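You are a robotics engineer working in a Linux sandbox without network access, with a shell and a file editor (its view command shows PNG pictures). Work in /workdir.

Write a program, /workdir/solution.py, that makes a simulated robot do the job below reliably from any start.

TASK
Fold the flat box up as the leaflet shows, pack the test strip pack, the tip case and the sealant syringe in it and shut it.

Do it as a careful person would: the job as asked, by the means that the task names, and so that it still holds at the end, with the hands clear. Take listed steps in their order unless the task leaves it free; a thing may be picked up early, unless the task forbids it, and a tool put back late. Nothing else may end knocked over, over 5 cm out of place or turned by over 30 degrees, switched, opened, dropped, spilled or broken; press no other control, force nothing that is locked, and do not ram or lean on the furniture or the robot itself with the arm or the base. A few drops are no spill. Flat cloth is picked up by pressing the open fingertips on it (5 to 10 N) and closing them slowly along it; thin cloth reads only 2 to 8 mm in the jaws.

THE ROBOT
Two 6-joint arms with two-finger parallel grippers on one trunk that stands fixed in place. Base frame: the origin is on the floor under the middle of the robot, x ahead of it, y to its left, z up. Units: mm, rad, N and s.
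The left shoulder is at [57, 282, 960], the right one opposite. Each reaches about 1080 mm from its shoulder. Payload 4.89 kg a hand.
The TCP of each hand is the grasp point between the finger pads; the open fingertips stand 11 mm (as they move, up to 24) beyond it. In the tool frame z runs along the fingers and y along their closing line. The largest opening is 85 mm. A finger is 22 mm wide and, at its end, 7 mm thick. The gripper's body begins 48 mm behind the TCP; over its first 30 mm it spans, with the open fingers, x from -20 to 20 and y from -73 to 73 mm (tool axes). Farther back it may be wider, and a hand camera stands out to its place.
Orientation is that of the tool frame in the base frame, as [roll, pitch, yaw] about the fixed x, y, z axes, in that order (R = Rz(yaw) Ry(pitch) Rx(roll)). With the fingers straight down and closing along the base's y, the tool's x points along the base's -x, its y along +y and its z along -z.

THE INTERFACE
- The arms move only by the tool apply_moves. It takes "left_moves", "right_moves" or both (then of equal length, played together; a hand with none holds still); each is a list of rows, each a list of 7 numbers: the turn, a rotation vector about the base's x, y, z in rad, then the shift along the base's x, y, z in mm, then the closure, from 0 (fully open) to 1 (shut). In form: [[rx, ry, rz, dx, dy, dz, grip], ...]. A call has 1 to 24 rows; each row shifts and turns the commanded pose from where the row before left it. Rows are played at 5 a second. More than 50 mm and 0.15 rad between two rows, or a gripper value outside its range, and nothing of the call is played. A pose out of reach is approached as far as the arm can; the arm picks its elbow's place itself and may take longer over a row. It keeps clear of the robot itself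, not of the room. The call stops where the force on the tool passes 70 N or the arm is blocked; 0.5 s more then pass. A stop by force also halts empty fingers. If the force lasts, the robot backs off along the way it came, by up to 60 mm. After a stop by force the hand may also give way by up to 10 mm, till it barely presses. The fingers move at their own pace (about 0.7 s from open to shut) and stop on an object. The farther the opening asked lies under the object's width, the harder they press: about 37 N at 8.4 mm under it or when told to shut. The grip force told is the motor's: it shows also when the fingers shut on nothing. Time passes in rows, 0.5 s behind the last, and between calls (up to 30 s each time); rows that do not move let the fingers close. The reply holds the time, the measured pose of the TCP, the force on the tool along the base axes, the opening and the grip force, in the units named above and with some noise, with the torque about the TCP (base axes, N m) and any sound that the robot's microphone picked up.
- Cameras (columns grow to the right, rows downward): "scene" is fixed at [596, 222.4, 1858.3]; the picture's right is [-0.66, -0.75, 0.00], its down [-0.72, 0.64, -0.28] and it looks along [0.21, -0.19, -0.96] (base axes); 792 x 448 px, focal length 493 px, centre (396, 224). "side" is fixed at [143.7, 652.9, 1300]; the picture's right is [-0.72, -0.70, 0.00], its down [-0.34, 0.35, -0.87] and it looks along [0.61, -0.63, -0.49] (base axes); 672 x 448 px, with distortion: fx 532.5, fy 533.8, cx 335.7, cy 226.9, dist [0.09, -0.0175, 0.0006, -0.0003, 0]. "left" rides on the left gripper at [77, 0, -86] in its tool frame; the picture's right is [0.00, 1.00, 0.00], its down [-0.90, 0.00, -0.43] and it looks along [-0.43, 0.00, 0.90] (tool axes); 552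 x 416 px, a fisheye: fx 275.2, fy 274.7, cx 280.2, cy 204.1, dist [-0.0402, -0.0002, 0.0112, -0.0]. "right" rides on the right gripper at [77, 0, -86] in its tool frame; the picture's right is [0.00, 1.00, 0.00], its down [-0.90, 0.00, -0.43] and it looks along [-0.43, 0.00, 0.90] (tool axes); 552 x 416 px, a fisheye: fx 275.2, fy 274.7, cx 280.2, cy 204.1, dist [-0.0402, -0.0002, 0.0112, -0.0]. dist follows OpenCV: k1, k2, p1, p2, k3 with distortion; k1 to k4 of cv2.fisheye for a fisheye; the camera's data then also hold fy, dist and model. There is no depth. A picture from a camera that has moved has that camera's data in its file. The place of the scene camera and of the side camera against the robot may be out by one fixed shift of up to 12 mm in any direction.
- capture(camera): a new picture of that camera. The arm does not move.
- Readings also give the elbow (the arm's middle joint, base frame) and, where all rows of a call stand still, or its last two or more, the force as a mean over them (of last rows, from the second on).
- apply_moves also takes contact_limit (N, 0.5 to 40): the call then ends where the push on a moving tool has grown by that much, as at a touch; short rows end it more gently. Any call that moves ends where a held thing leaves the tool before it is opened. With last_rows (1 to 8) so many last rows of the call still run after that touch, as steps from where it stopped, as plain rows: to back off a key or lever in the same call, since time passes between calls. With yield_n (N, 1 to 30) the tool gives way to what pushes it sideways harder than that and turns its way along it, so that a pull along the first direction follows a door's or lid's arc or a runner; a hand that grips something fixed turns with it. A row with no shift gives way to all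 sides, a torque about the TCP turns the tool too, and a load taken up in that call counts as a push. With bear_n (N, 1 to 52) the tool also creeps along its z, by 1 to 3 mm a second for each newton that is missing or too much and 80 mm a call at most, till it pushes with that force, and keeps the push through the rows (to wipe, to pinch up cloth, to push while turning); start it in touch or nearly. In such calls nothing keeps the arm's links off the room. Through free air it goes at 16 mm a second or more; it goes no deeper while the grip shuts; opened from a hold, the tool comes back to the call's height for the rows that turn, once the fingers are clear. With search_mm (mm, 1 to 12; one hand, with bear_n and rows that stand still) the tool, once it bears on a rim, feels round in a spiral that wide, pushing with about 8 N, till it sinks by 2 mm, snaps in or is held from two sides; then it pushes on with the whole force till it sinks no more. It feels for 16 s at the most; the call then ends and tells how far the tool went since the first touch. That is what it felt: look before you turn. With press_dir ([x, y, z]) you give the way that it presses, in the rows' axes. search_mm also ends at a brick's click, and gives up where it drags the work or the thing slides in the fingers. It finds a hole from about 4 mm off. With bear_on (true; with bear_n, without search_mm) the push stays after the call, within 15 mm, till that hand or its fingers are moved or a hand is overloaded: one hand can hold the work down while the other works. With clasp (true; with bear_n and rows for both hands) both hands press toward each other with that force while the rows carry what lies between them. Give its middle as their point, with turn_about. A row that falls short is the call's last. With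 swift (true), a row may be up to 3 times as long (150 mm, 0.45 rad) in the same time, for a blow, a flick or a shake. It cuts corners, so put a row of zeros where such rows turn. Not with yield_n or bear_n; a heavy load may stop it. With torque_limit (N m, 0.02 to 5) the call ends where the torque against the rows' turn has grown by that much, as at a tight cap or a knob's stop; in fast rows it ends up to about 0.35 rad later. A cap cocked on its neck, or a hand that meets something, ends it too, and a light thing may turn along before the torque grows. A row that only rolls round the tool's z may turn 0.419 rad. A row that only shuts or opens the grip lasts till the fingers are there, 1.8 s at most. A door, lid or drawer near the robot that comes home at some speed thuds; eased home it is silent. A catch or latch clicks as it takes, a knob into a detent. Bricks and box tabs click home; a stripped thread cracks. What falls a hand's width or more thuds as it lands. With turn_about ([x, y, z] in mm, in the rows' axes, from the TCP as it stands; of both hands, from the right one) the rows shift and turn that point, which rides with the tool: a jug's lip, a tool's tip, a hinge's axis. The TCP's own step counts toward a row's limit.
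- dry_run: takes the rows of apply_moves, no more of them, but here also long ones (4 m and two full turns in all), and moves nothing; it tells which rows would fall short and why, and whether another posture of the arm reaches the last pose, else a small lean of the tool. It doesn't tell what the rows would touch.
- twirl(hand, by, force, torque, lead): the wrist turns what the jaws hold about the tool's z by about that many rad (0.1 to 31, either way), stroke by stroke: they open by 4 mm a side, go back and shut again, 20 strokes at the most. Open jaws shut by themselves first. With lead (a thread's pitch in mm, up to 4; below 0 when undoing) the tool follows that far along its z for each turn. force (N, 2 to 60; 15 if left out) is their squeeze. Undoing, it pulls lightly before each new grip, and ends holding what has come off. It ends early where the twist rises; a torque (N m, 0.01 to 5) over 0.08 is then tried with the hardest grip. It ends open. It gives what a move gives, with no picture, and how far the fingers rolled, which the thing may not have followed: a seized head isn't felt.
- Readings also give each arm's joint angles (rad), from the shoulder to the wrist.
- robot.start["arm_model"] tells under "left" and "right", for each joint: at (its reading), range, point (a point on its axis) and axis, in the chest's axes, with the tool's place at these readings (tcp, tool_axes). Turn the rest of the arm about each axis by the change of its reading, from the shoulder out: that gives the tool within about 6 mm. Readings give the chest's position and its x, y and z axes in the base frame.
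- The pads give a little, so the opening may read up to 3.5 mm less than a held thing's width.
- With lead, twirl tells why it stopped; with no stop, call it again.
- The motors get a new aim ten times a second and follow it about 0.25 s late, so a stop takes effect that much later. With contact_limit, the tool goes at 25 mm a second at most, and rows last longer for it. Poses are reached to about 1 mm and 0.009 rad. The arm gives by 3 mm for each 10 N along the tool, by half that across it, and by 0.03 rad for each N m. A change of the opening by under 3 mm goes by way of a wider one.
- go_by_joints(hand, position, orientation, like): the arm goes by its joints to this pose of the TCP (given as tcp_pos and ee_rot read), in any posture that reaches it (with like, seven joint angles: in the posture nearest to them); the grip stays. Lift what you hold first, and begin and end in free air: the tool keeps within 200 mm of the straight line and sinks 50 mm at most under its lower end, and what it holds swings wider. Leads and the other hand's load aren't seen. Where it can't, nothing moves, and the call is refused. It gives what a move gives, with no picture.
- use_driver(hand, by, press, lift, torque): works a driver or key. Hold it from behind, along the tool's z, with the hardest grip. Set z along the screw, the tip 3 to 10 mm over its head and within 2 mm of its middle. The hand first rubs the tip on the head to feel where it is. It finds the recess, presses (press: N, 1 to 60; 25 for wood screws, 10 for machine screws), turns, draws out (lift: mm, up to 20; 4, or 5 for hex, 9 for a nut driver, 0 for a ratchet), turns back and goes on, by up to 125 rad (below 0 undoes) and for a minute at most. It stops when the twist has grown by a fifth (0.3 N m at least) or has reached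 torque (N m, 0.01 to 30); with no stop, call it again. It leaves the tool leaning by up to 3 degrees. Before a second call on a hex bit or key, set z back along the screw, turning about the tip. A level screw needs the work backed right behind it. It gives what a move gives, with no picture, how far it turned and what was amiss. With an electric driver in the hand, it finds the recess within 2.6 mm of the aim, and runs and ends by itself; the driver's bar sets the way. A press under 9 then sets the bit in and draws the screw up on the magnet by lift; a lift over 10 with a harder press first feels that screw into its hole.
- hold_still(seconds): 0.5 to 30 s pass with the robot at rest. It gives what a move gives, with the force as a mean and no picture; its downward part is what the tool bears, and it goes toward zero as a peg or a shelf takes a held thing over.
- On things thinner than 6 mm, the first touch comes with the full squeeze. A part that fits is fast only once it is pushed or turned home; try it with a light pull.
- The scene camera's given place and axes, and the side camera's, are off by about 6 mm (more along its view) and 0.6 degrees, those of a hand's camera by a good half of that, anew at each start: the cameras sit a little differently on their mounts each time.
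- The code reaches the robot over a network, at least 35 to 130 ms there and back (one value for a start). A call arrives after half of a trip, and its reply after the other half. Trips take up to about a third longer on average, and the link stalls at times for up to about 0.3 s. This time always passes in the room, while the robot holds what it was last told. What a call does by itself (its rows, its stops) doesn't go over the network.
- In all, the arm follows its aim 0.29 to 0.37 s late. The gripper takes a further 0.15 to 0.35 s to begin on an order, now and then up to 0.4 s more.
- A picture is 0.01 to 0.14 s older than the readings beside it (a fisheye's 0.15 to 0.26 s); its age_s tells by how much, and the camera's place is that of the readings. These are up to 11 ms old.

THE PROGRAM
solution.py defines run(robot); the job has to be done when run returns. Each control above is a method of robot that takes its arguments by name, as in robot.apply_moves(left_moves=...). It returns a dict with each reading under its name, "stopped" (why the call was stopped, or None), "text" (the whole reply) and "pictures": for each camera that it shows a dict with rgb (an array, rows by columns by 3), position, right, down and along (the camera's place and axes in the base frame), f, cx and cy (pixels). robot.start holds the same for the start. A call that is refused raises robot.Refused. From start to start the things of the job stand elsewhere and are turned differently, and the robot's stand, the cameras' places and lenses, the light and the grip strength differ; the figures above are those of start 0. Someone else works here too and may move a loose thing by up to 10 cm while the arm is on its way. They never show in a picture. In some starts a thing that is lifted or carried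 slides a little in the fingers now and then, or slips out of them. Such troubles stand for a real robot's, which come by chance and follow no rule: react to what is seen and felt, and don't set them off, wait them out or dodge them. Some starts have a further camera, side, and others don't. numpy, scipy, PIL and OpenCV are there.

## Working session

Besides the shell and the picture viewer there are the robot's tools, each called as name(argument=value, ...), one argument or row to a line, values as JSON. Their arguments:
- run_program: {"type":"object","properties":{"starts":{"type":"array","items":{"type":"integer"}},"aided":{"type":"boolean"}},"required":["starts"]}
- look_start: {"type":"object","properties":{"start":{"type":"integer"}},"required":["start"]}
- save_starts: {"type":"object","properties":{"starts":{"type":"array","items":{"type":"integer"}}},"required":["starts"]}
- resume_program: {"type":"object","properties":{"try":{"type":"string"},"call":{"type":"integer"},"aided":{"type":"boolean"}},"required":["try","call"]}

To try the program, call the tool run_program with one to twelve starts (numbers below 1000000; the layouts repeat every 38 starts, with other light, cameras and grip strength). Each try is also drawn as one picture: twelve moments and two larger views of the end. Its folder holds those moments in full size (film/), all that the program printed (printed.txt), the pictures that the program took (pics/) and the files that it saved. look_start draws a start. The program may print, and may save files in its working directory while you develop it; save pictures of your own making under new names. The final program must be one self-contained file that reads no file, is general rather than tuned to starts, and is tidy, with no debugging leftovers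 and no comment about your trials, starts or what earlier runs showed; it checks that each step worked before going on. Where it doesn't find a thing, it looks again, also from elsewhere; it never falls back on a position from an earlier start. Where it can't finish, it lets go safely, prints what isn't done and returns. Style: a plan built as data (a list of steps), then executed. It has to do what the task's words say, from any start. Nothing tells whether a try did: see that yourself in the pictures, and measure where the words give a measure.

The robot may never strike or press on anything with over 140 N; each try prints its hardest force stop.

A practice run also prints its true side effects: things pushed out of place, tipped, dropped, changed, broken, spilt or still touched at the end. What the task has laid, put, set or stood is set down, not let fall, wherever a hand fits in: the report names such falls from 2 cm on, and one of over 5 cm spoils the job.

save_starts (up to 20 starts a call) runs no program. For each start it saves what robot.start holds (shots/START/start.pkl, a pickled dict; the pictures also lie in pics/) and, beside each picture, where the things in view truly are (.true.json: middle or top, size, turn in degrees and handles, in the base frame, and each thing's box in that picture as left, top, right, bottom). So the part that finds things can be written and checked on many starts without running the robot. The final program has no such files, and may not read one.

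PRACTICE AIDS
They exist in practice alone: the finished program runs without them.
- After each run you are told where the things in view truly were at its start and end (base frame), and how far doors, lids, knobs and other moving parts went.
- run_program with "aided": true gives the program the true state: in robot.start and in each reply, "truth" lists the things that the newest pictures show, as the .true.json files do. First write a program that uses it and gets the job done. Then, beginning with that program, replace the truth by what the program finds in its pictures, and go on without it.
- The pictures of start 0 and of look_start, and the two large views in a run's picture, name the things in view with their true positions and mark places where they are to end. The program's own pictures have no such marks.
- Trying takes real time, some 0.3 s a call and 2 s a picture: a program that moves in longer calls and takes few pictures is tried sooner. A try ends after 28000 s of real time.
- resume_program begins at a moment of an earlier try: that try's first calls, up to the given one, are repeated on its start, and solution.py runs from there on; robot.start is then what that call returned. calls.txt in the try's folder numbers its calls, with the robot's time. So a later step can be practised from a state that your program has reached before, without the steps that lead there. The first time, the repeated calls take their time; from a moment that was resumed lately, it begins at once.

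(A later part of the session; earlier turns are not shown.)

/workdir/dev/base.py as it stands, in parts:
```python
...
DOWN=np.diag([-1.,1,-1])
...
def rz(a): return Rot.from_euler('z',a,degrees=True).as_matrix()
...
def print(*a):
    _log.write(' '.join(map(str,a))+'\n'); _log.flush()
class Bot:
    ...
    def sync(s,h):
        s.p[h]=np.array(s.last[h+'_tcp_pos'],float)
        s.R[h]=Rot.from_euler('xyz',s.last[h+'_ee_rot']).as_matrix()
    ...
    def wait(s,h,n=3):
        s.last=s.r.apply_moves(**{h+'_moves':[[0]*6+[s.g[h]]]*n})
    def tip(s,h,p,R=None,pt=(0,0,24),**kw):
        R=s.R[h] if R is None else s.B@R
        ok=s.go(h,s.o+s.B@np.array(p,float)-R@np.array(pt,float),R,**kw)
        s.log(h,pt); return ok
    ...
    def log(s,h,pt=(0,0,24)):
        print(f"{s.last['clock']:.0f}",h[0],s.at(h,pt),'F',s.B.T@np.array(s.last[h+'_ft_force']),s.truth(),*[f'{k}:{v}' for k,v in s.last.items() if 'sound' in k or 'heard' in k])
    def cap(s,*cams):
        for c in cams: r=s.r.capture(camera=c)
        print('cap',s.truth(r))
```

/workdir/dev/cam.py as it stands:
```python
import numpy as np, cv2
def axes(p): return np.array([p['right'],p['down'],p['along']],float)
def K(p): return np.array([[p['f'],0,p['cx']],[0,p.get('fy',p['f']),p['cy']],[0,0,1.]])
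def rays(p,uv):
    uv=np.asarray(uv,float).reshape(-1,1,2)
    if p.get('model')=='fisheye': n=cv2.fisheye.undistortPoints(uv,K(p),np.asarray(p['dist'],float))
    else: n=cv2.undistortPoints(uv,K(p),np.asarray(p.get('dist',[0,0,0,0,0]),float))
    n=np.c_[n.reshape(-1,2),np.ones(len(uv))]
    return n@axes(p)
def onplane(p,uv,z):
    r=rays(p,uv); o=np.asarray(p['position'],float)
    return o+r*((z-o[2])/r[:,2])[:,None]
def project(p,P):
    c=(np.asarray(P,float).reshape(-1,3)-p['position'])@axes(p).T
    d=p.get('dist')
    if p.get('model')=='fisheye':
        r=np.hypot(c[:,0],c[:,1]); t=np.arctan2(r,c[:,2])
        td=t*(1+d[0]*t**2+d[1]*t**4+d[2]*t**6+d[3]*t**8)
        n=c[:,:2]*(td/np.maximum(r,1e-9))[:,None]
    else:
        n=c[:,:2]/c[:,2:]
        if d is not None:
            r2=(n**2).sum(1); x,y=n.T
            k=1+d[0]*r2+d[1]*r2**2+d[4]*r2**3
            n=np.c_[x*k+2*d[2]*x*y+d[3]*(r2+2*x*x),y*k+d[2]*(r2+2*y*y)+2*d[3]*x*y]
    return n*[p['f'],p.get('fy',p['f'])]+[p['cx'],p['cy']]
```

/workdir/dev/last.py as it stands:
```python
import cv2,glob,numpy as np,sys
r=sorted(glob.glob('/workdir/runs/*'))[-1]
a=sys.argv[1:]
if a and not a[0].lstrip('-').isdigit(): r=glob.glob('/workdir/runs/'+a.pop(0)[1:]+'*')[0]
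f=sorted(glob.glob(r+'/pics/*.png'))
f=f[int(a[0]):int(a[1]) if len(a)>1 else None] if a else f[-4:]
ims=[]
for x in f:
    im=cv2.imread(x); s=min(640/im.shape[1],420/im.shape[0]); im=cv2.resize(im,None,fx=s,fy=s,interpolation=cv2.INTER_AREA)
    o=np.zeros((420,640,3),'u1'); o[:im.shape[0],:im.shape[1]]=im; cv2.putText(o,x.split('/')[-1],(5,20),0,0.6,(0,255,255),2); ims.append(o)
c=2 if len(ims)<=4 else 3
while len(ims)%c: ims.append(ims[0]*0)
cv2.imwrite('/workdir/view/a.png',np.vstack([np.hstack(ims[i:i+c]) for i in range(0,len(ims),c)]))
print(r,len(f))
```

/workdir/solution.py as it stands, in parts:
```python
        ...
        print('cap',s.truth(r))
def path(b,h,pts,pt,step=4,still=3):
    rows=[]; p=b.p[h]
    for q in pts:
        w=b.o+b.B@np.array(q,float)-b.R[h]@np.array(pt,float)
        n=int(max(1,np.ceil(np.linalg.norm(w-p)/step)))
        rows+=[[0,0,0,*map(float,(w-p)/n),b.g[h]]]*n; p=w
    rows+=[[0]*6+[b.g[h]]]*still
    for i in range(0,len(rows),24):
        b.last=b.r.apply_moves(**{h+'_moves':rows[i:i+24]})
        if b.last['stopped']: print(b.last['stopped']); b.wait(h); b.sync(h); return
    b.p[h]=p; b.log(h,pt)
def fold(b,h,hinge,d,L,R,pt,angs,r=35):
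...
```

```bash
cd /workdir; dev/lg | sed 's/box=//'; python3 dev/last.py -2
```

```text
/workdir/runs/008_start2 13:41
2 r [-120.  -299.   200.9] F [-0.3 -0.1  0.6]  [725, -113, 741],4,0
4 l [  2.4 352.3 201. ] F [ 0.3 -0.   0. ]  [725, -113, 741],4,0
cap  [725, -113, 741],4,0
7 l [ 30.8 119.6   9. ] F [ 1.1 -0.7 -0.5]  [725, -113, 741],4,0
9 l [ 30.8 119.7   2.9] F [ 0.1 -0.4  3.5]  [725, -113, 741],4,0
11 l [ 30.9 119.5   1.9] F [-8.5  3.5 34.4]  [725, -113, 741],4,0
14 r [-163.8  -37.7   92. ] F [-0.5  0.4  0. ]  [725, -113, 741],4,0
16 r [-154.8  -40.3   10.5] F [ 0.8  0.9 -0.1]  [725, -113, 741],4,0
19 r [-145.3  -39.8   -0.2] F [-10.8  -3.2   7.4]  [727, -113, 741],4,0
23 r [-130.5  -39.5   28.6] F [-0.2 -0.7 -0.5]  [729, -114, 741],5,0
27 r [-114.5  -39.3   29.5] F [ 0.3  0.7 -0.2]  [729, -114, 741],5,0
30 r [-96.8 -40.1  36.4] F [-0.2 -0.1  0.3]  [729, -114, 741],5,0
33 r [-125.3  -38.9   18.9] F [ 0.7 -0.3  0.4]  [729, -114, 741],5,0
38 r [-86.9 -39.5  34.7] F [-0.2 -0.2  0. ]  [729, -114, 741],5,0
40 r [-126.8  -39.8   20.1] F [-0.5  0.6  0.2]  [729, -114, 741],5,0
46 r [-75.7 -39.2  29.5] F [-0.7 -0.2 -0.6]  [729, -114, 741],5,0
49 r [-126.2  -40.    18.5] F [0.4 0.1 0.9]  [729, -114, 741],5,0
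56 r [-66.9 -39.7  20.8] F [0.2 0.7 0. ]  [729, -114, 741],5,0
60 r [-125.6  -40.3   19.3] F [-0.6  0.6  0.2]  [729, -114, 741],5,0
68 r [-63.1 -38.7   8.6] F [-0.2 -0.8 -0.7]  [729, -114, 741],5,0
71 r [-126.4  -38.3   19.4] F [-0.  -0.2  0.2]  [729, -114, 741],5,0
82 r [-126.4  -38.3   19.4] F [ 0.6 -0.1  1.3]  [729, -114, 741],5,0
84 r [-156.4  -36.8  123.5] F [-0.3 -0.3  0.6]  [729, -114, 741],5,0
88 r [ 118.3 -165.1   92.5] F [-0.2  0.1 -0.6]  [729, -114, 741],5,0
89 r [ 117.7 -155.6    9.5] F [-0.2 -1.2 -0.2]  [729, -114, 741],5,0
92 r [ 119.7 -147.5   -0.1] F [  0.9 -10.9   0.6]  [729, -114, 741],5,0
97 r [ 119.7 -134.2   38.3] F [-1.9 -8.1  5.8]  [729, -114, 741],5,0 RFE=40
101 r [ 118.7 -107.8   31.5] F [ 0.2 -1.  -0.7]  [730, -113, 741],5,0 RFE=70
104 r [119.8 -88.9  38. ] F [-0.2  0.4 -1. ]  [730, -113, 741],5,0 RFE=89
107 r [ 119.4 -116.2   19.3] F [ 0.2 -0.8  0. ]  [730, -113, 741],5,0 RFE=61
111 r [119.4 -77.7  37.4] F [-0.5 -0.9 -0.5]  [730, -113, 741],5,0 RFE=106
114 r [ 120.  -118.5   20.7] F [ 0.7 -1.2  0. ]  [730, -113, 741],5,0 RFE=59
120 r [119.6 -66.9  31.8] F [-0.  -0.1  0.1]  [730, -113, 741],5,0 RFE=125
123 r [ 120.1 -118.2   18.6] F [ 0.1 -0.5 -0.2]  [730, -113, 741],5,0 RFE=68
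130 r [118.9 -58.4  22.5] F [ 0.  -1.3  1.4]  [730, -113, 741],5,0 RFE=145
133 r [ 119.3 -118.1   19.7] F [ 0.4  0.5 -0.6]  [730, -113, 741],5,0 RFE=82
141 r [119.  -55.3  11.4] F [0.1 0.1 0.5]  [730, -113, 741],5,0 RFE=165
145 r [ 118.8 -118.7   20.7] F [-0.3  0.2  0. ]  [730, -113, 741],5,0 RFE=95
156 r [ 118.8 -118.6   20.8] F [ 0.2 -0.9  0.2]  [730, -113, 741],5,0 RFE=95
158 r [ 121.9 -158.1  122.7] F [-0.2 -0.4  0.2]  [730, -113, 741],5,0 RFE=95
160 r [   3.7 -213.3   91.7] F [-0.4  1.1  1. ]  [730, -113, 741],5,0
162 r [   2.2 -207.9   10.6] F [-0.1 -0.1 -0.1]  [730, -113, 741],5,0
165 r [  -0.8 -198.6    0. ] F [-0.2 -9.1  1. ]  [729, -113, 741],5,0 RFE=95
170 r [  -0.7 -188.4   32.9] F [  0.  -11.2   3. ]  [729, -113, 741],5,0 IW=16 WT=22 RFE=95
173 r [   1.2 -169.3   33.3] F [ 0.4 -4.5  2.3]  [730, -112, 741],5,0 IW=41 WT=22 FW=2 RFE=95
177 r [   0.  -152.2   39. ] F [ 1.  -3.4  1.4]  [730, -112, 741],5,0 IW=54 WT=24 FW=8 RFE=95
179 r [  -1.  -178.8   19.7] F [ 0.9 -2.1  0.4]  [730, -112, 741],5,0 IW=37 WT=15 FW=2 RFE=95
184 r [   0.2 -140.1   38.3] F [-0.8 -5.2  1.2]  [730, -112, 741],5,0 IW=71 WT=27 FW=10 RFE=95
187 r [  -0.3 -178.6   19.6] F [ 0.7 -1.4  0.3]  [730, -112, 741],5,0 IW=40 WT=13 FW=1 RFE=95
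192 r [  -0.8 -129.3   32.8] F [-0.6 -4.7  2.2]  [730, -112, 741],5,0 IW=100 WT=26 FW=8 RFE=95
195 r [  -0.6 -180.3   19.1] F [ 0.5  1.1 -0.2]  [730, -112, 741],5,0 IW=53 WT=12 FW=1 RFE=95
202 r [  -1.1 -120.6   23.3] F [ 1.1 -3.5  2. ]  [730, -112, 741],5,0 IW=125 WT=23 FW=2 RFE=95
206 r [  -1.1 -179.8   20.3] F [-0.8  0.5 -0.2]  [730, -112, 741],5,0 IW=69 WT=12 FW=1 RFE=95
214 r [  -0.3 -115.4   12.8] F [-0.5 -1.5  2. ]  [730, -112, 741],5,0 IW=147 WT=20 RFE=95
218 r [  -1.7 -178.8   22. ] F [-0.7  0.   0.2]  [730, -112, 741],5,0 IW=83 WT=12 RFE=95
228 r [  -1.7 -178.8   22. ] F [ 0.1 -0.3  0.2]  [730, -112, 741],5,0 IW=83 WT=12 RFE=95
230 r [  -2.1 -212.5  123.2] F [ 0.2 -0.5 -0.1]  [730, -112, 741],5,0 IW=83 WT=12
cap  [730, -112, 741],5,0 IW=83 WT=12
/workdir/runs/008_start2 2
```

View /workdir/view/a.png

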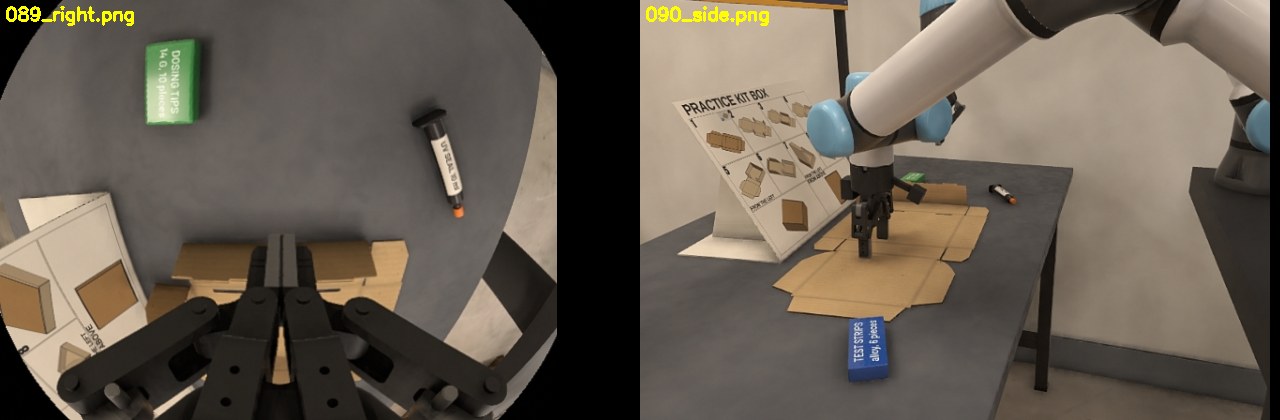

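```bash
cd /workdir
python3 - <<'E'
s=open('solution.py').read()
i=s.index('def path'); j=s.index('def run')
open('dev/exp.py','w').write(s[i:j])
E
cat dev/base.py dev/exp.py > solution.py; cat >> solution.py <<'E'
def run(robot):
    b=Bot(robot)
    b.tip('right',[-120,-300,200],DOWN,g=1)
    b.tip('left',[0,350,200],DOWN,g=0)
    b.cap('scene')
    lp=(0,0,11); pt=(-11,0,24); h='right'
    b.tip('left',[30,35,8],DOWN,pt=lp)
    b.tip('left',[30,35,0],DOWN,pt=lp,still=3)
    b.tip('left',[30,35,0],DOWN,pt=lp,still=6,bear_n=35,bear_on=True)
    fold(b,'right',(-120,-88.2),(0,-1),60,rz(90)@DOWN,pt,(90,))
    for t in (0.5,0.5,10,30,30):
        path(b,h,[(-120,-150,50),(-120,-150,20),(-120,-130,20),(-120,-89,35)],pt,10)
        b.last=robot.hold_still(seconds=t); b.log(h,pt)
        path(b,h,[(-120,-150,20)],pt,10)
    path(b,h,[(-120,-130,20),(-120,-89,35),(-120,-70,30),(-120,-55,12)],pt,10)
    path(b,h,[(-120,-70,30),(-120,-89,35),(-120,-130,20)],pt,10)
    print('reverse')
    path(b,h,[(-120,-130,80),(-120,-45,80),(-120,-45,40),(-120,-70,40),(-120,-90,30),(-120,-105,7)],pt,10)
    path(b,h,[(-120,-90,30),(-120,-70,40),(-120,-45,40),(-120,-45,80)],pt,10)
    path(b,h,[(-120,-160,80),(-120,-160,3),(-120,-130,3),(-120,-120,20),(-120,-89,35)],pt,10)
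    path(b,h,[(-120,-150,20)],pt,10)
    path(b,h,[(-120,-130,20),(-120,-89,35),(-120,-70,30),(-120,-55,12)],pt,10)
    path(b,h,[(-120,-70,30),(-120,-89,35),(-120,-130,20),(-120,-130,90)],pt,10)
    fold(b,'right',(-96.5,0),(-1,0),51,DOWN,pt,(90,100,110,120))
    b.cap('right','side')
E
```

```text
(no output)
```

run_program(
  starts=[2],
  aided=true,
)

```text
start 2: the program ran to its end; ended at 252 s after 57 calls; force stops 0; side effects: kit box is still touched; picture: runs/009_start2/film.png
truly, at the start (base frame, mm): flat box middle [725.0, -113.0, 741.0], turned 4.0 degrees; test strip pack middle [622.0, 310.0, 749.0], turned -64.0 degrees; flat box inside top [725.0, -112.0, 743.0], turned 4.0 degrees; tip case middle [834.0, -412.0, 750.0], turned 90.0 degrees; sealant syringe middle [583.0, -355.0, 750.0], turned -145.0 degrees; flat box left front ear middle [612.0, -239.0, 741.0], turned to -0.0 degrees (shut 90.0, open 0.0); flat box inner wall middle [738.0, -287.0, 741.0], turned to -0.0 degrees (shut 90.0, open 0.0); flat box left lid wing middle [597.0, 110.0, 741.0], turned to 0.0 degrees (shut 90.0, open 0.0); flat box wall top middle [736.0, -259.0, 741.0], turned to -0.0 degrees (shut 90.0, open 0.0); flat box front wall middle [734.0, -230.0, 741.0], turned to -0.0 degrees (shut 90.0, open 0.0); flat box left back ear middle [595.0, -6.0, 741.0], turned to 0.0 degrees (shut 90.0, open 0.0); flat box lid middle [709.0, 115.0, 741.0], turned to 0.0 degrees (shut 90.0, open 0.0); flat box lid flap middle [701.0, 223.0, 741.0], turned to 0.0 degrees (shut 90.0, open 0.0); flat box left side middle [604.0, -122.0, 741.0], turned to 0.0 degrees (shut 90.0, open 0.0); flat box back wall middle [717.0, 4.0, 741.0], turned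 to -0.0 degrees (shut 90.0, open 0.0); flat box right front ear middle [856.0, -222.0, 741.0], turned to -0.0 degrees (shut 90.0, open 0.0)
truly, at the end (base frame, mm): flat box middle [729.0, -114.0, 741.0], turned 4.0 degrees; test strip pack middle [622.0, 310.0, 749.0], turned -64.0 degrees; flat box inside top [728.0, -112.0, 743.0], turned 4.0 degrees; tip case middle [834.0, -412.0, 750.0], turned 90.0 degrees; sealant syringe middle [583.0, -355.0, 750.0], turned -145.0 degrees; flat box back wall middle [721.0, 3.0, 741.0], turned to 0.1 degrees (shut 90.0, open 0.0); flat box right side middle [850.0, -106.0, 742.0], turned to 0.2 degrees (shut 90.0, open 0.0); flat box right back ear middle [843.0, 11.0, 742.0], turned to 0.2 degrees (shut 90.0, open 0.0); flat box left side middle [607.0, -121.0, 742.0], turned to 0.4 degrees (shut 90.0, open 0.0); flat box front wall middle [736.0, -231.0, 742.0], turned to -0.0 degrees (shut 90.0, open 0.0); flat box left front ear middle [613.0, -212.0, 771.0], turned to 85.9 degrees (shut 90.0, open 0.0); flat box left back ear middle [599.0, -5.0, 742.0], turned to 0.2 degrees (shut 90.0, open 0.0); flat box right front ear middle [858.0, -223.0, 742.0], turned to -0.0 degrees (shut 90.0, open 0.0); flat box wall top middle [738.0, -259.0, 742.0], turned to -0.0 degrees (shut 90.0, open 0.0); flat box lid middle [714.0, 115.0, 742.0], turned to -0.1 degrees (shut 90.0, open 0.0); flat box inner wall middle [740.0, -288.0, 742.0], turned to -0.0 degrees (shut 90.0, open 0.0)
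truly, parts that move: flat box left front ear turns from 90 (shut) to 0 (open) degrees: -0 at the start, -0 to 163.5 on the way, 85.9 at the end; flat box inner wall turns from 90 (shut) to 0 (open) degrees: -0 at the start, -0 to -0 on the way, -0 at the end; flat box left lid wing turns from 90 (shut) to 0 (open) degrees: 0 at the start, 0 to 0 on the way, 0 at the end; flat box wall top turns from 90 (shut) to 0 (open) degrees: -0 at the start, -0 to -0 on the way, -0 at the end; flat box front wall turns from 90 (shut) to 0 (open) degrees: -0 at the start, -0 to -0 on the way, -0 at the end; flat box left back ear turns from 90 (shut) to 0 (open) degrees: 0 at the start, 0 to 0.2 on the way, 0.2 at the end; flat box lid turns from 90 (shut) to 0 (open) degrees: 0 at the start, -0.1 to 0 on the way, -0.1 at the end; flat box lid flap turns from 90 (shut) to 0 (open) degrees: 0 at the start, 0 to 0 on the way, 0 at the end
```

```bash
cd /workdir; dev/lg 52 | sed 's/box=//'; python3 dev/last.py -2
```

```text
/workdir/runs/009_start2 13:46
7 l [29.4 34.6  8.9] F [-0.8 -0.3 -1. ]  [725, -113, 741],4,0
8 l [29.4 34.3  2.6] F [-0.9 -0.2  3.9]  [725, -113, 741],4,0
10 l [29.7 34.1  2.1] F [-7.7  3.9 35.5]  [726, -113, 741],4,0
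15 r [-118.7 -162.    90. ] F [-0.6  0.4 -0.1]  [726, -113, 741],4,0
16 r [-117.9 -156.9    9.1] F [ 0.7  0.9 -0.3]  [726, -114, 741],4,0
19 r [-119.1 -148.1   -0.2] F [ -3.2 -13.6   7.1]  [726, -113, 741],4,0
24 r [-118.5 -130.4   34.3] F [-0.1 -1.5  0.9]  [727, -112, 741],4,0 LFE=45
28 r [-119.2 -106.6   30.3] F [-0.4 -1.2 -0.1]  [727, -112, 741],4,0 LFE=72
32 r [-118.3  -89.9   36. ] F [ 0.5 -0.7  0. ]  [727, -112, 741],4,0 LFE=88
34 r [-118.6 -116.8   19. ] F [ 0.5 -1.1 -0.9]  [727, -113, 741],4,0 LFE=62
44 r [-118.6 -116.8   19.1] F [-0.1 -0.5  0.1]  [727, -113, 741],4,0 LFE=62
46 r [-119.3 -159.2  120.5] F [-0.6  0.1  0.5]  [727, -113, 741],4,0 LFE=47
52 r [-119.3  -88.2   34.9] F [ 0.6 -0.7 -0.2]  [727, -113, 741],4,0 LFE=91
53 r [-119.3  -88.2   34.9] F [ 0.4 -0.2  0.1]  [727, -113, 741],4,0 LFE=91
55 r [-120.  -149.2   18.7] F [-0.8  1.3  0.4]  [727, -113, 741],4,0 LFE=50
60 r [-120.7  -88.8   34.8] F [ 0.7 -0.6  0.1]  [727, -113, 741],4,0 LFE=90
61 r [-120.7  -88.8   34.8] F [ 0.6 -0.3  0.1]  [727, -113, 741],4,0 LFE=90
63 r [-119.4 -148.5   20.9] F [-0.4  0.3 -0.2]  [727, -113, 741],4,0 LFE=51
68 r [-118.3  -87.4   35.1] F [0.2 0.4 0.2]  [727, -113, 741],4,0 LFE=92
78 r [-118.3  -87.5   35.1] F [ 1.3 -0.5 -0.1]  [727, -113, 741],4,0 LFE=92
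81 r [-120.4 -148.6   19.9] F [ 0.8 -0.3 -0.1]  [728, -113, 741],4,0 LFE=54
85 r [-120.3  -88.9   34.3] F [-0.  -0.7  0.3]  [728, -113, 741],4,0 LFE=90
116 r [-120.   -88.6   34.8] F [-1.1 -0.8  0.7]  [728, -113, 741],4,0 LFE=91
118 r [-119.4 -149.4   20.9] F [-0.1  0.2  0.2]  [728, -113, 741],4,0 LFE=54
122 r [-121.7  -87.2   35.5] F [-0.2 -0.9  0.6]  [728, -113, 741],4,0 LFE=94
153 r [-121.7  -87.3   35.5] F [ 0.6 -1.6  0.5]  [728, -113, 741],4,0 LFE=94
156 r [-120.1 -146.6   22.7] F [-0.5  0.7 -0.1]  [728, -113, 741],4,0 LFE=54
160 r [-121.9  -54.9   13.2] F [ 0.2  0.6 -0.3]  [728, -113, 741],4,0 LFE=163
163 r [-121.2 -129.    21.9] F [0.  0.1 1.2]  [728, -113, 741],4,0 LFE=86
reverse
171 r [-121.8 -103.9    8.3] F [-0.1 -0.6  0.2]  [728, -113, 741],4,0 LFE=8
175 r [-121.6  -43.7   80.4] F [ 0.6 -0.  -1. ]  [728, -113, 741],4,0 LFE=36
183 r [-120.6  -87.9   35.9] F [-0.6  0.2 -0.1]  [728, -113, 741],4,0 LFE=93
186 r [-119.9 -150.3   21.5] F [-0.3 -0.1 -0.1]  [728, -113, 741],4,0 LFE=55
190 r [-119.5  -53.5   13. ] F [ 0.3 -0.3  1.1]  [728, -113, 741],4,0 LFE=164
194 r [-120.9 -129.4   91.8] F [ 0.1 -0.3  0. ]  [728, -113, 741],4,0 LFE=86
198 r [-163.8    1.1   92.2] F [ 0.3  0.4 -0.6]  [728, -113, 741],4,0 LFE=86
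200 r [-157.6    1.8   12. ] F [ 0.   0.5 -0.3]  [728, -113, 741],4,0 LFE=86
203 r [-144.1    0.2   -0.2] F [-2.3  0.4  1. ]  [728, -113, 741],4,0 LFE=86
207 r [-132.9    0.8   30.6] F [0.2 0.2 0.1]  [728, -113, 741],4,0 LFE=86
211 r [-116.1    0.    31.7] F [ 0.   1.5 -0.5]  [728, -113, 741],4,0 LFE=86
214 r [-98.4   1.3  38.5] F [ 0.2  0.4 -0.6]  [728, -113, 741],4,0 LFE=86
217 r [-127.1    0.9   18. ] F [-0.8  0.7  0.2]  [728, -113, 741],4,0 LFE=86
221 r [-91.7   1.5  37.3] F [0.3 0.1 0.1]  [728, -113, 741],4,0 LFE=86
224 r [-125.6    1.4   18.9] F [0.2 0.5 0. ]  [728, -113, 741],4,0 LFE=86
228 r [-88.1   0.9  36.8] F [ 0.5  0.5 -1. ]  [728, -113, 741],4,0 LFE=86
231 r [-128.9    1.6   19.6] F [-0.1 -0.4  0.1]  [728, -113, 741],4,0 LFE=86
236 r [-81.2   0.7  35.2] F [-0.2  0.4 -0.3]  [728, -113, 741],4,0 LFE=86
239 r [-128.1    0.5   19.9] F [0.4 0.6 0.2]  [728, -113, 741],4,0 LFE=86
250 r [-128.     0.5   19.9] F [-0.  -0.3  0.3]  [729, -114, 741],4,0 LFE=86
252 r [-159.3   -0.1  122.5] F [0.4 0.3 0.5]  [729, -114, 741],4,0 LFE=86
cap  [729, -114, 741],4,0 LFE=86
/workdir/runs/009_start2 2
```

View /workdir/view/a.png

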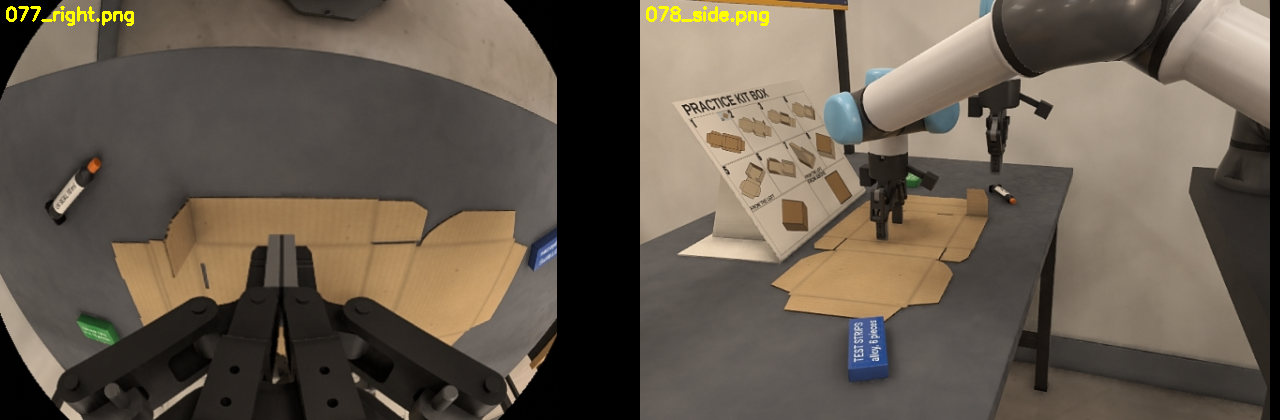

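```bash
cd /workdir
cat dev/base.py dev/exp.py > solution.py; cat >> solution.py <<'E'
def run(robot):
    b=Bot(robot); b.g['right']=1
    lp=(0,0,11); pt=(-11,0,24); h='right'
    b.cap('scene')
    path(b,h,[(-160,0,8)],pt,30)
    path(b,h,[(-155,0,-2),(-148,0,-2)],pt,3)
    d=[*map(float,b.B@[1,0,0])]
    b.last=robot.apply_moves(right_moves=[[0,0,0,0,0,0,1]]*5,bear_n=9,press_dir=d); b.log(h,pt)
    for i in range(4):
        b.last=robot.apply_moves(right_moves=[[0,0,0,0,0,1.5,1]]*6,bear_n=8,press_dir=d); b.log(h,pt)
    b.wait(h); b.sync(h); b.log(h,pt)
    for x in (-115,-105,-100,-97,-94,-91,-88,-85,-80):
        path(b,h,[(x,0,35)],pt,5)
    b.cap('right')
    path(b,h,[(-150,0,25)],pt,10)
    b.cap('side')
E
```

```text
(no output)
```

resume_program(
  try="009_start2",
  call=76,
  aided=true,
)

```text
refused: call: 1 to 57 in that try
```

```bash
cd /workdir; dev/lg 52 | sed 's/box=//'; python3 dev/last.py -2
```

```text
/workdir/runs/009_start2 13:47
7 l [29.4 34.6  8.9] F [-0.8 -0.3 -1. ]  [725, -113, 741],4,0
8 l [29.4 34.3  2.6] F [-0.9 -0.2  3.9]  [725, -113, 741],4,0
10 l [29.7 34.1  2.1] F [-7.7  3.9 35.5]  [726, -113, 741],4,0
15 r [-118.7 -162.    90. ] F [-0.6  0.4 -0.1]  [726, -113, 741],4,0
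16 r [-117.9 -156.9    9.1] F [ 0.7  0.9 -0.3]  [726, -114, 741],4,0
19 r [-119.1 -148.1   -0.2] F [ -3.2 -13.6   7.1]  [726, -113, 741],4,0
24 r [-118.5 -130.4   34.3] F [-0.1 -1.5  0.9]  [727, -112, 741],4,0 LFE=45
28 r [-119.2 -106.6   30.3] F [-0.4 -1.2 -0.1]  [727, -112, 741],4,0 LFE=72
32 r [-118.3  -89.9   36. ] F [ 0.5 -0.7  0. ]  [727, -112, 741],4,0 LFE=88
34 r [-118.6 -116.8   19. ] F [ 0.5 -1.1 -0.9]  [727, -113, 741],4,0 LFE=62
44 r [-118.6 -116.8   19.1] F [-0.1 -0.5  0.1]  [727, -113, 741],4,0 LFE=62
46 r [-119.3 -159.2  120.5] F [-0.6  0.1  0.5]  [727, -113, 741],4,0 LFE=47
52 r [-119.3  -88.2   34.9] F [ 0.6 -0.7 -0.2]  [727, -113, 741],4,0 LFE=91
53 r [-119.3  -88.2   34.9] F [ 0.4 -0.2  0.1]  [727, -113, 741],4,0 LFE=91
55 r [-120.  -149.2   18.7] F [-0.8  1.3  0.4]  [727, -113, 741],4,0 LFE=50
60 r [-120.7  -88.8   34.8] F [ 0.7 -0.6  0.1]  [727, -113, 741],4,0 LFE=90
61 r [-120.7  -88.8   34.8] F [ 0.6 -0.3  0.1]  [727, -113, 741],4,0 LFE=90
63 r [-119.4 -148.5   20.9] F [-0.4  0.3 -0.2]  [727, -113, 741],4,0 LFE=51
68 r [-118.3  -87.4   35.1] F [0.2 0.4 0.2]  [727, -113, 741],4,0 LFE=92
78 r [-118.3  -87.5   35.1] F [ 1.3 -0.5 -0.1]  [727, -113, 741],4,0 LFE=92
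81 r [-120.4 -148.6   19.9] F [ 0.8 -0.3 -0.1]  [728, -113, 741],4,0 LFE=54
85 r [-120.3  -88.9   34.3] F [-0.  -0.7  0.3]  [728, -113, 741],4,0 LFE=90
116 r [-120.   -88.6   34.8] F [-1.1 -0.8  0.7]  [728, -113, 741],4,0 LFE=91
118 r [-119.4 -149.4   20.9] F [-0.1  0.2  0.2]  [728, -113, 741],4,0 LFE=54
122 r [-121.7  -87.2   35.5] F [-0.2 -0.9  0.6]  [728, -113, 741],4,0 LFE=94
153 r [-121.7  -87.3   35.5] F [ 0.6 -1.6  0.5]  [728, -113, 741],4,0 LFE=94
156 r [-120.1 -146.6   22.7] F [-0.5  0.7 -0.1]  [728, -113, 741],4,0 LFE=54
160 r [-121.9  -54.9   13.2] F [ 0.2  0.6 -0.3]  [728, -113, 741],4,0 LFE=163
163 r [-121.2 -129.    21.9] F [0.  0.1 1.2]  [728, -113, 741],4,0 LFE=86
reverse
171 r [-121.8 -103.9    8.3] F [-0.1 -0.6  0.2]  [728, -113, 741],4,0 LFE=8
175 r [-121.6  -43.7   80.4] F [ 0.6 -0.  -1. ]  [728, -113, 741],4,0 LFE=36
183 r [-120.6  -87.9   35.9] F [-0.6  0.2 -0.1]  [728, -113, 741],4,0 LFE=93
186 r [-119.9 -150.3   21.5] F [-0.3 -0.1 -0.1]  [728, -113, 741],4,0 LFE=55
190 r [-119.5  -53.5   13. ] F [ 0.3 -0.3  1.1]  [728, -113, 741],4,0 LFE=164
194 r [-120.9 -129.4   91.8] F [ 0.1 -0.3  0. ]  [728, -113, 741],4,0 LFE=86
198 r [-163.8    1.1   92.2] F [ 0.3  0.4 -0.6]  [728, -113, 741],4,0 LFE=86
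200 r [-157.6    1.8   12. ] F [ 0.   0.5 -0.3]  [728, -113, 741],4,0 LFE=86
203 r [-144.1    0.2   -0.2] F [-2.3  0.4  1. ]  [728, -113, 741],4,0 LFE=86
207 r [-132.9    0.8   30.6] F [0.2 0.2 0.1]  [728, -113, 741],4,0 LFE=86
211 r [-116.1    0.    31.7] F [ 0.   1.5 -0.5]  [728, -113, 741],4,0 LFE=86
214 r [-98.4   1.3  38.5] F [ 0.2  0.4 -0.6]  [728, -113, 741],4,0 LFE=86
217 r [-127.1    0.9   18. ] F [-0.8  0.7  0.2]  [728, -113, 741],4,0 LFE=86
221 r [-91.7   1.5  37.3] F [0.3 0.1 0.1]  [728, -113, 741],4,0 LFE=86
224 r [-125.6    1.4   18.9] F [0.2 0.5 0. ]  [728, -113, 741],4,0 LFE=86
228 r [-88.1   0.9  36.8] F [ 0.5  0.5 -1. ]  [728, -113, 741],4,0 LFE=86
231 r [-128.9    1.6   19.6] F [-0.1 -0.4  0.1]  [728, -113, 741],4,0 LFE=86
236 r [-81.2   0.7  35.2] F [-0.2  0.4 -0.3]  [728, -113, 741],4,0 LFE=86
239 r [-128.1    0.5   19.9] F [0.4 0.6 0.2]  [728, -113, 741],4,0 LFE=86
250 r [-128.     0.5   19.9] F [-0.  -0.3  0.3]  [729, -114, 741],4,0 LFE=86
252 r [-159.3   -0.1  122.5] F [0.4 0.3 0.5]  [729, -114, 741],4,0 LFE=86
cap  [729, -114, 741],4,0 LFE=86
/workdir/runs/009_start2 2
```

View /workdir/view/a.png

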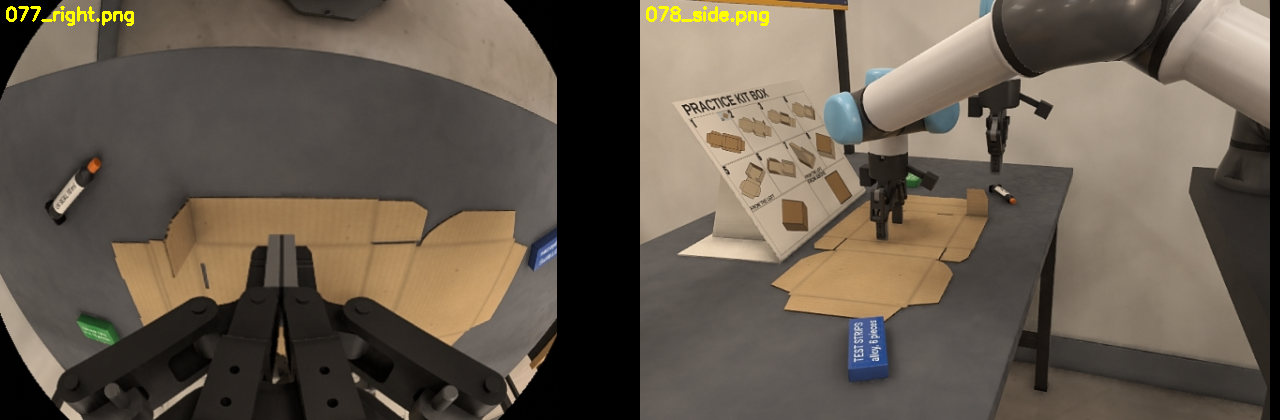

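resume_program(
  try="009_start2",
  call=57,
  aided=true,
)

```text
start 2: the program ran to its end; ended at 286 s after 21 calls; force stops 0; side effects: kit box is still touched; picture: runs/010_start2/film.png
truly, at the start (base frame, mm): flat box middle [725.0, -113.0, 741.0], turned 4.0 degrees; test strip pack middle [622.0, 310.0, 749.0], turned -64.0 degrees; flat box inside top [725.0, -112.0, 743.0], turned 4.0 degrees; tip case middle [834.0, -412.0, 750.0], turned 90.0 degrees; sealant syringe middle [583.0, -355.0, 750.0], turned -145.0 degrees; flat box left front ear middle [612.0, -239.0, 741.0], turned to -0.0 degrees (shut 90.0, open 0.0); flat box inner wall middle [738.0, -287.0, 741.0], turned to -0.0 degrees (shut 90.0, open 0.0); flat box left lid wing middle [597.0, 110.0, 741.0], turned to 0.0 degrees (shut 90.0, open 0.0); flat box wall top middle [736.0, -259.0, 741.0], turned to -0.0 degrees (shut 90.0, open 0.0); flat box front wall middle [734.0, -230.0, 741.0], turned to -0.0 degrees (shut 90.0, open 0.0); flat box left back ear middle [595.0, -6.0, 741.0], turned to 0.0 degrees (shut 90.0, open 0.0); flat box lid middle [709.0, 115.0, 741.0], turned to 0.0 degrees (shut 90.0, open 0.0); flat box lid flap middle [701.0, 223.0, 741.0], turned to 0.0 degrees (shut 90.0, open 0.0); flat box left side middle [604.0, -122.0, 741.0], turned to 0.0 degrees (shut 90.0, open 0.0); flat box back wall middle [717.0, 4.0, 741.0], turned to -0.0 degrees (shut 90.0, open 0.0); flat box right front ear middle [856.0, -222.0, 741.0], turned to -0.0 degrees (shut 90.0, open 0.0)
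truly, at the end (base frame, mm): flat box middle [729.0, -114.0, 741.0], turned 4.0 degrees; test strip pack middle [622.0, 310.0, 749.0], turned -64.0 degrees; flat box inside top [729.0, -112.0, 743.0], turned 4.0 degrees; tip case middle [834.0, -412.0, 750.0], turned 90.0 degrees; sealant syringe middle [583.0, -355.0, 750.0], turned -145.0 degrees; flat box left side middle [607.0, -122.0, 742.0], turned to 0.1 degrees (shut 90.0, open 0.0); flat box back wall middle [721.0, 3.0, 741.0], turned to 0.1 degrees (shut 90.0, open 0.0); flat box right side middle [851.0, -106.0, 742.0], turned to 0.2 degrees (shut 90.0, open 0.0); flat box left front ear middle [613.0, -212.0, 771.0], turned to 85.9 degrees (shut 90.0, open 0.0); flat box right back ear middle [843.0, 11.0, 742.0], turned to 0.3 degrees (shut 90.0, open 0.0); flat box left back ear middle [599.0, -5.0, 742.0], turned to 0.2 degrees (shut 90.0, open 0.0); flat box front wall middle [736.0, -231.0, 742.0], turned to -0.0 degrees (shut 90.0, open 0.0); flat box right front ear middle [858.0, -223.0, 742.0], turned to -0.0 degrees (shut 90.0, open 0.0); flat box wall top middle [738.0, -260.0, 742.0], turned to -0.0 degrees (shut 90.0, open 0.0); flat box lid middle [714.0, 115.0, 742.0], turned to -0.1 degrees (shut 90.0, open 0.0); flat box inner wall middle [740.0, -288.0, 742.0], turned to -0.0 degrees (shut 90.0, open 0.0)
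truly, parts that move: flat box left front ear turns from 90 (shut) to 0 (open) degrees: -0 at the start, -0 to 163.5 on the way, 85.9 at the end; flat box inner wall turns from 90 (shut) to 0 (open) degrees: -0 at the start, -0 to -0 on the way, -0 at the end; flat box left lid wing turns from 90 (shut) to 0 (open) degrees: 0 at the start, 0 to 0 on the way, 0 at the end; flat box wall top turns from 90 (shut) to 0 (open) degrees: -0 at the start, -0 to -0 on the way, -0 at the end; flat box front wall turns from 90 (shut) to 0 (open) degrees: -0 at the start, -0 to -0 on the way, -0 at the end; flat box left back ear turns from 90 (shut) to 0 (open) degrees: 0 at the start, 0 to 0.2 on the way, 0.2 at the end; flat box lid turns from 90 (shut) to 0 (open) degrees: 0 at the start, -0.1 to 0 on the way, -0.1 at the end; flat box lid flap turns from 90 (shut) to 0 (open) degrees: 0 at the start, 0 to 0 on the way, 0 at the end
```

```bash
cd /workdir; dev/lg 24 | sed 's/box=//'
```

```text
/workdir/runs/010_start2 13:53
cap  [729, -114, 741],4,0 LFE=86
254 r [-160.     1.9    5.8] F [ 1.1 -0.7 -0.4]  [729, -114, 741],4,0 LFE=86
257 r [-149.4    2.1   -0.1] F [-4.3 -1.2  6.4]  [729, -114, 741],4,0 LFE=86
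259 r [-147.6    2.2   -0.2] F [-10.2  -0.1   9.1]  [729, -114, 741],4,0 LFE=86
261 r [-147.4    2.2    4.5] F [-5.9  1.8 -0.8]  [729, -114, 741],4,0 LS=6 LFE=86
262 r [-143.5    1.4   14.9] F [-0.4  0.4 -0.1]  [729, -114, 741],4,0 LFE=86
264 r [-130.7    1.5   24.6] F [-0.3  0.7 -0.2]  [729, -114, 741],4,0 LFE=86
266 r [-116.5    1.7   33.6] F [ 0.4 -0.1  0. ]  [729, -114, 741],4,0 LFE=86
268 r [-116.6    1.8   33.5] F [-0.3 -0.3 -0.5]  [729, -114, 741],4,0 LFE=86
269 r [-115.5    0.4   35. ] F [-0.5  0.   0.2]  [729, -114, 741],4,0 LFE=86
271 r [-105.2    0.6   35.8] F [ 0.7 -0.2 -0.6]  [729, -114, 741],4,0 LFE=86
273 r [-99.8   0.7  34.8] F [ 0.7  0.4 -0.2]  [729, -114, 741],4,0 LFE=86
275 r [-97.6   0.4  35.1] F [-0.1  0.3  0.5]  [729, -114, 741],4,0 LFE=86
276 r [-93.9  -0.4  35.3] F [-0.4  0.  -0.4]  [729, -114, 741],4,0 LFE=86
278 r [-91.   -0.5  35.4] F [ 0.1  0.5 -0.9]  [729, -114, 741],4,0 LFE=86
279 r [-87.8   0.5  34.8] F [0.2 0.7 0.2]  [729, -114, 741],4,0 LFE=86
281 r [-84.2   0.1  34.9] F [-0.4  0.   0.1]  [729, -114, 741],4,0 LFE=86
282 r [-80.1  -0.1  34.7] F [-0.1 -0.6 -0.2]  [729, -114, 741],4,0 LFE=86
cap  [729, -114, 741],4,0 LFE=86
286 r [-149.3    0.9   25.3] F [0.4 0.5 0.2]  [729, -114, 741],4,0 LFE=86
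cap  [729, -114, 741],4,0 LFE=86
```

```bash
cd /workdir; cat >> dev/exp.py <<'E'
def lift(b,h,hinge,d,L,pt,F=13,top=40):
    hinge=np.array([*hinge,0.]); d=np.array([*d,0.]); Z=np.array([0,0,1.])
    P=lambda u,z: hinge+d*u+Z*z
    c=lambda a:np.cos(np.radians(a)); s=lambda a:np.sin(np.radians(a))
    path(b,h,[P(L+10,8)],pt,30)
    u=L-3
    path(b,h,[P(L+6,-2),P(u,-2)],pt,3)
    for i in range(4):
        f=(b.B.T@b.last[h+'_ft_force'])@d
        if f>F-1.5: break
        u-=min(4,(F-f)/1.8); path(b,h,[P(u,-2)],pt,3)
    for aa in ((3,),(6,),(10,),(15,20),(25,30),(35,40)):
        path(b,h,[P(u*c(a),(L-2)*s(a)-1) for a in aa],pt,3)
E
cat dev/base.py dev/exp.py > solution.py; cat >> solution.py <<'E'
def run(robot):
    b=Bot(robot); b.g['right']=1
    lp=(0,0,11); pt=(-11,0,24); h='right'
    b.cap('scene')
    lift(b,h,(-96.5,0),(-1,0),51,pt)
    for x in (-115,-105,-100,-97,-94,-91,-88,-85,-80):
        path(b,h,[(x,0,33)],pt,5)
    b.cap('right')
    path(b,h,[(-150,0,25)],pt,10)
    b.cap('side')
E
```

```text
(no output)
```

resume_program(
  try="009_start2",
  call=57,
  aided=true,
)

```text
start 2: the program ran to its end; ended at 287 s after 21 calls; force stops 0; side effects: kit box is still touched; picture: runs/011_start2/film.png
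truly, at the start (base frame, mm): flat box middle [725.0, -113.0, 741.0], turned 4.0 degrees; test strip pack middle [622.0, 310.0, 749.0], turned -64.0 degrees; flat box inside top [725.0, -112.0, 743.0], turned 4.0 degrees; tip case middle [834.0, -412.0, 750.0], turned 90.0 degrees; sealant syringe middle [583.0, -355.0, 750.0], turned -145.0 degrees; flat box left front ear middle [612.0, -239.0, 741.0], turned to -0.0 degrees (shut 90.0, open 0.0); flat box inner wall middle [738.0, -287.0, 741.0], turned to -0.0 degrees (shut 90.0, open 0.0); flat box left lid wing middle [597.0, 110.0, 741.0], turned to 0.0 degrees (shut 90.0, open 0.0); flat box wall top middle [736.0, -259.0, 741.0], turned to -0.0 degrees (shut 90.0, open 0.0); flat box front wall middle [734.0, -230.0, 741.0], turned to -0.0 degrees (shut 90.0, open 0.0); flat box left back ear middle [595.0, -6.0, 741.0], turned to 0.0 degrees (shut 90.0, open 0.0); flat box lid middle [709.0, 115.0, 741.0], turned to 0.0 degrees (shut 90.0, open 0.0); flat box lid flap middle [701.0, 223.0, 741.0], turned to 0.0 degrees (shut 90.0, open 0.0); flat box left side middle [604.0, -122.0, 741.0], turned to 0.0 degrees (shut 90.0, open 0.0); flat box back wall middle [717.0, 4.0, 741.0], turned to -0.0 degrees (shut 90.0, open 0.0); flat box right front ear middle [856.0, -222.0, 741.0], turned to -0.0 degrees (shut 90.0, open 0.0)
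truly, at the end (base frame, mm): flat box middle [735.0, -113.0, 741.0], turned 5.0 degrees; test strip pack middle [622.0, 310.0, 749.0], turned -64.0 degrees; flat box inside top [735.0, -111.0, 743.0], turned 5.0 degrees; tip case middle [834.0, -412.0, 750.0], turned 90.0 degrees; sealant syringe middle [583.0, -355.0, 750.0], turned -145.0 degrees; flat box left side middle [624.0, -122.0, 762.0], turned to 53.0 degrees (shut 90.0, open 0.0); flat box back wall middle [725.0, 4.0, 741.0], turned to 0.2 degrees (shut 90.0, open 0.0); flat box right side middle [857.0, -103.0, 742.0], turned to 0.2 degrees (shut 90.0, open 0.0); flat box left front ear middle [655.0, -210.0, 779.0], turned to 85.9 degrees (shut 90.0, open 0.0); flat box right back ear middle [847.0, 14.0, 742.0], turned to 0.3 degrees (shut 90.0, open 0.0); flat box left back ear middle [614.0, -6.0, 762.0], turned to 0.2 degrees (shut 90.0, open 0.0); flat box front wall middle [745.0, -230.0, 742.0], turned to -0.0 degrees (shut 90.0, open 0.0); flat box right front ear middle [867.0, -220.0, 742.0], turned to -0.0 degrees (shut 90.0, open 0.0); flat box wall top middle [747.0, -259.0, 742.0], turned to -0.0 degrees (shut 90.0, open 0.0); flat box lid middle [716.0, 116.0, 742.0], turned to -0.2 degrees (shut 90.0, open 0.0); flat box inner wall middle [750.0, -287.0, 742.0], turned to -0.0 degrees (shut 90.0, open 0.0)
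truly, parts that move: flat box left front ear turns from 90 (shut) to 0 (open) degrees: -0 at the start, -0 to 85.9 on the way, 85.9 at the end; flat box inner wall turns from 90 (shut) to 0 (open) degrees: -0 at the start, -0 to -0 on the way, -0 at the end; flat box left lid wing turns from 90 (shut) to 0 (open) degrees: 0 at the start, 0 to 0 on the way, 0 at the end; flat box wall top turns from 90 (shut) to 0 (open) degrees: -0 at the start, -0 to -0 on the way, -0 at the end; flat box front wall turns from 90 (shut) to 0 (open) degrees: -0 at the start, -0 to -0 on the way, -0 at the end; flat box left back ear turns from 90 (shut) to 0 (open) degrees: 0 at the start, 0 to 0.2 on the way, 0.2 at the end; flat box lid turns from 90 (shut) to 0 (open) degrees: 0 at the start, -0.2 to 0 on the way, -0.2 at the end; flat box lid flap turns from 90 (shut) to 0 (open) degrees: 0 at the start, 0 to 0 on the way, 0 at the end
```

```bash
cd /workdir; dev/lg 24 | sed 's/box=//'
```

```text
/workdir/runs/011_start2 13:54
cap  [729, -114, 741],4,0 LFE=86
254 r [-156.9    2.1    6.3] F [ 1.1 -0.7 -0.4]  [729, -114, 741],4,0 LFE=86
257 r [-147.6    2.5   -0. ] F [-11.9   0.2   8. ]  [729, -114, 741],4,0 LFE=86
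259 r [-147.5    2.3   -0.1] F [-9.   2.1  1.9]  [729, -114, 741],4,0 LFE=86
260 r [-147.4    2.3    1.7] F [-8.3  0.4 -0.7]  [729, -114, 741],4,0 LS=3 LFE=86
262 r [-147.1    2.2    4.5] F [-8.3  1.1 -1.2]  [729, -114, 741],4,0 LS=6 LFE=86
264 r [-145.9    1.8    9.9] F [-11.9  -1.1  -1.3]  [729, -114, 741],4,0 LS=12 LFE=86
266 r [-142.5    1.7   21.1] F [-12.2  -0.7   0.2]  [729, -114, 741],4,0 LS=25 LFE=86
269 r [-138.9    1.8   27.9] F [-12.5  -1.1   1.7]  [729, -114, 741],4,0 LS=34 LFE=86
271 r [-115.9    1.    31.1] F [-4.3 -1.6  1.4]  [731, -114, 741],4,0 LS=67 LFE=86
273 r [-105.4    1.8   30.6] F [-3.5 -1.2  1.7]  [731, -114, 741],4,0 LS=79 LFE=86
274 r [-100.1    1.1   30.1] F [-3.8 -0.2  1.3]  [731, -114, 741],4,0 LS=86 LFE=86
276 r [-97.5   0.5  29.8] F [-2.1  2.3  0.2]  [731, -114, 741],4,0 LS=89 LFE=86
278 r [-95.5   0.3  29.8] F [-3.9 -1.9 -1.7]  [731, -114, 741],4,0 LS=92 LFE=86
279 r [-95.3   0.3  29.8] F [-13.5  -1.4   1.4]  [731, -114, 741],4,0 LS=92 LFE=86
281 r [-94.6   0.3  29.7] F [-21.5  -3.7   2.6]  [731, -114, 741],4,0 LS=92 LFE=86
282 r [-93.1  -0.1  29.8] F [-24.   -3.2   3.1]  [733, -113, 741],4,0 LS=92 LFE=86
284 r [-90.   -0.2  29.9] F [-31.   -6.7   9.1]  [736, -113, 741],5,0 LS=92 LFE=86
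cap  [736, -113, 741],5,0 LS=92 LFE=86
287 r [-149.7    2.4   23.6] F [0.4 0.5 0.4]  [735, -113, 741],5,0 LS=53 LFE=86
cap  [735, -113, 741],5,0 LS=53 LFE=86
```

```bash
cd /workdir
cat > /tmp/c.py <<'E'
import sys;sys.path.insert(0,'dev')
from cam import *
import json
ims=[]
for s in range(38):
    p=json.load(open(f'shots/{s}/pics/000_scene.json')); im=cv2.imread(f'shots/{s}/pics/000_scene.png')
    Y,X=np.meshgrid(np.arange(880,-880,-5.5),np.arange(1400,330,-5.5))
    m=project(p,np.stack([X,Y,X*0+740],-1)).reshape(*X.shape,2).astype('f4')
    o=cv2.remap(cv2.GaussianBlur(im,(0,0),0.8),m,None,cv2.INTER_LINEAR)
    for x in (500,600,1000): 
        for y in range(0,320,8): o[int((1400-x)/5.5),y]=(0,255,255)
    o[::6,160]=(0,255,255)
    for sy in (420,-420): cv2.circle(o,(int((880-sy)/5.5),int(1340/5.5)),int(920/5.5),(0,0,255),1)
    cv2.putText(o,str(s),(5,18),0,0.6,(0,255,255),2); ims.append(o)
ims+=[ims[0]*0]*2
cv2.imwrite('view/a.png',np.vstack([np.hstack(ims[r*5:r*5+5]) for r in range(8)]))
E
python3 /tmp/c.py
```

```text
(no output)
```

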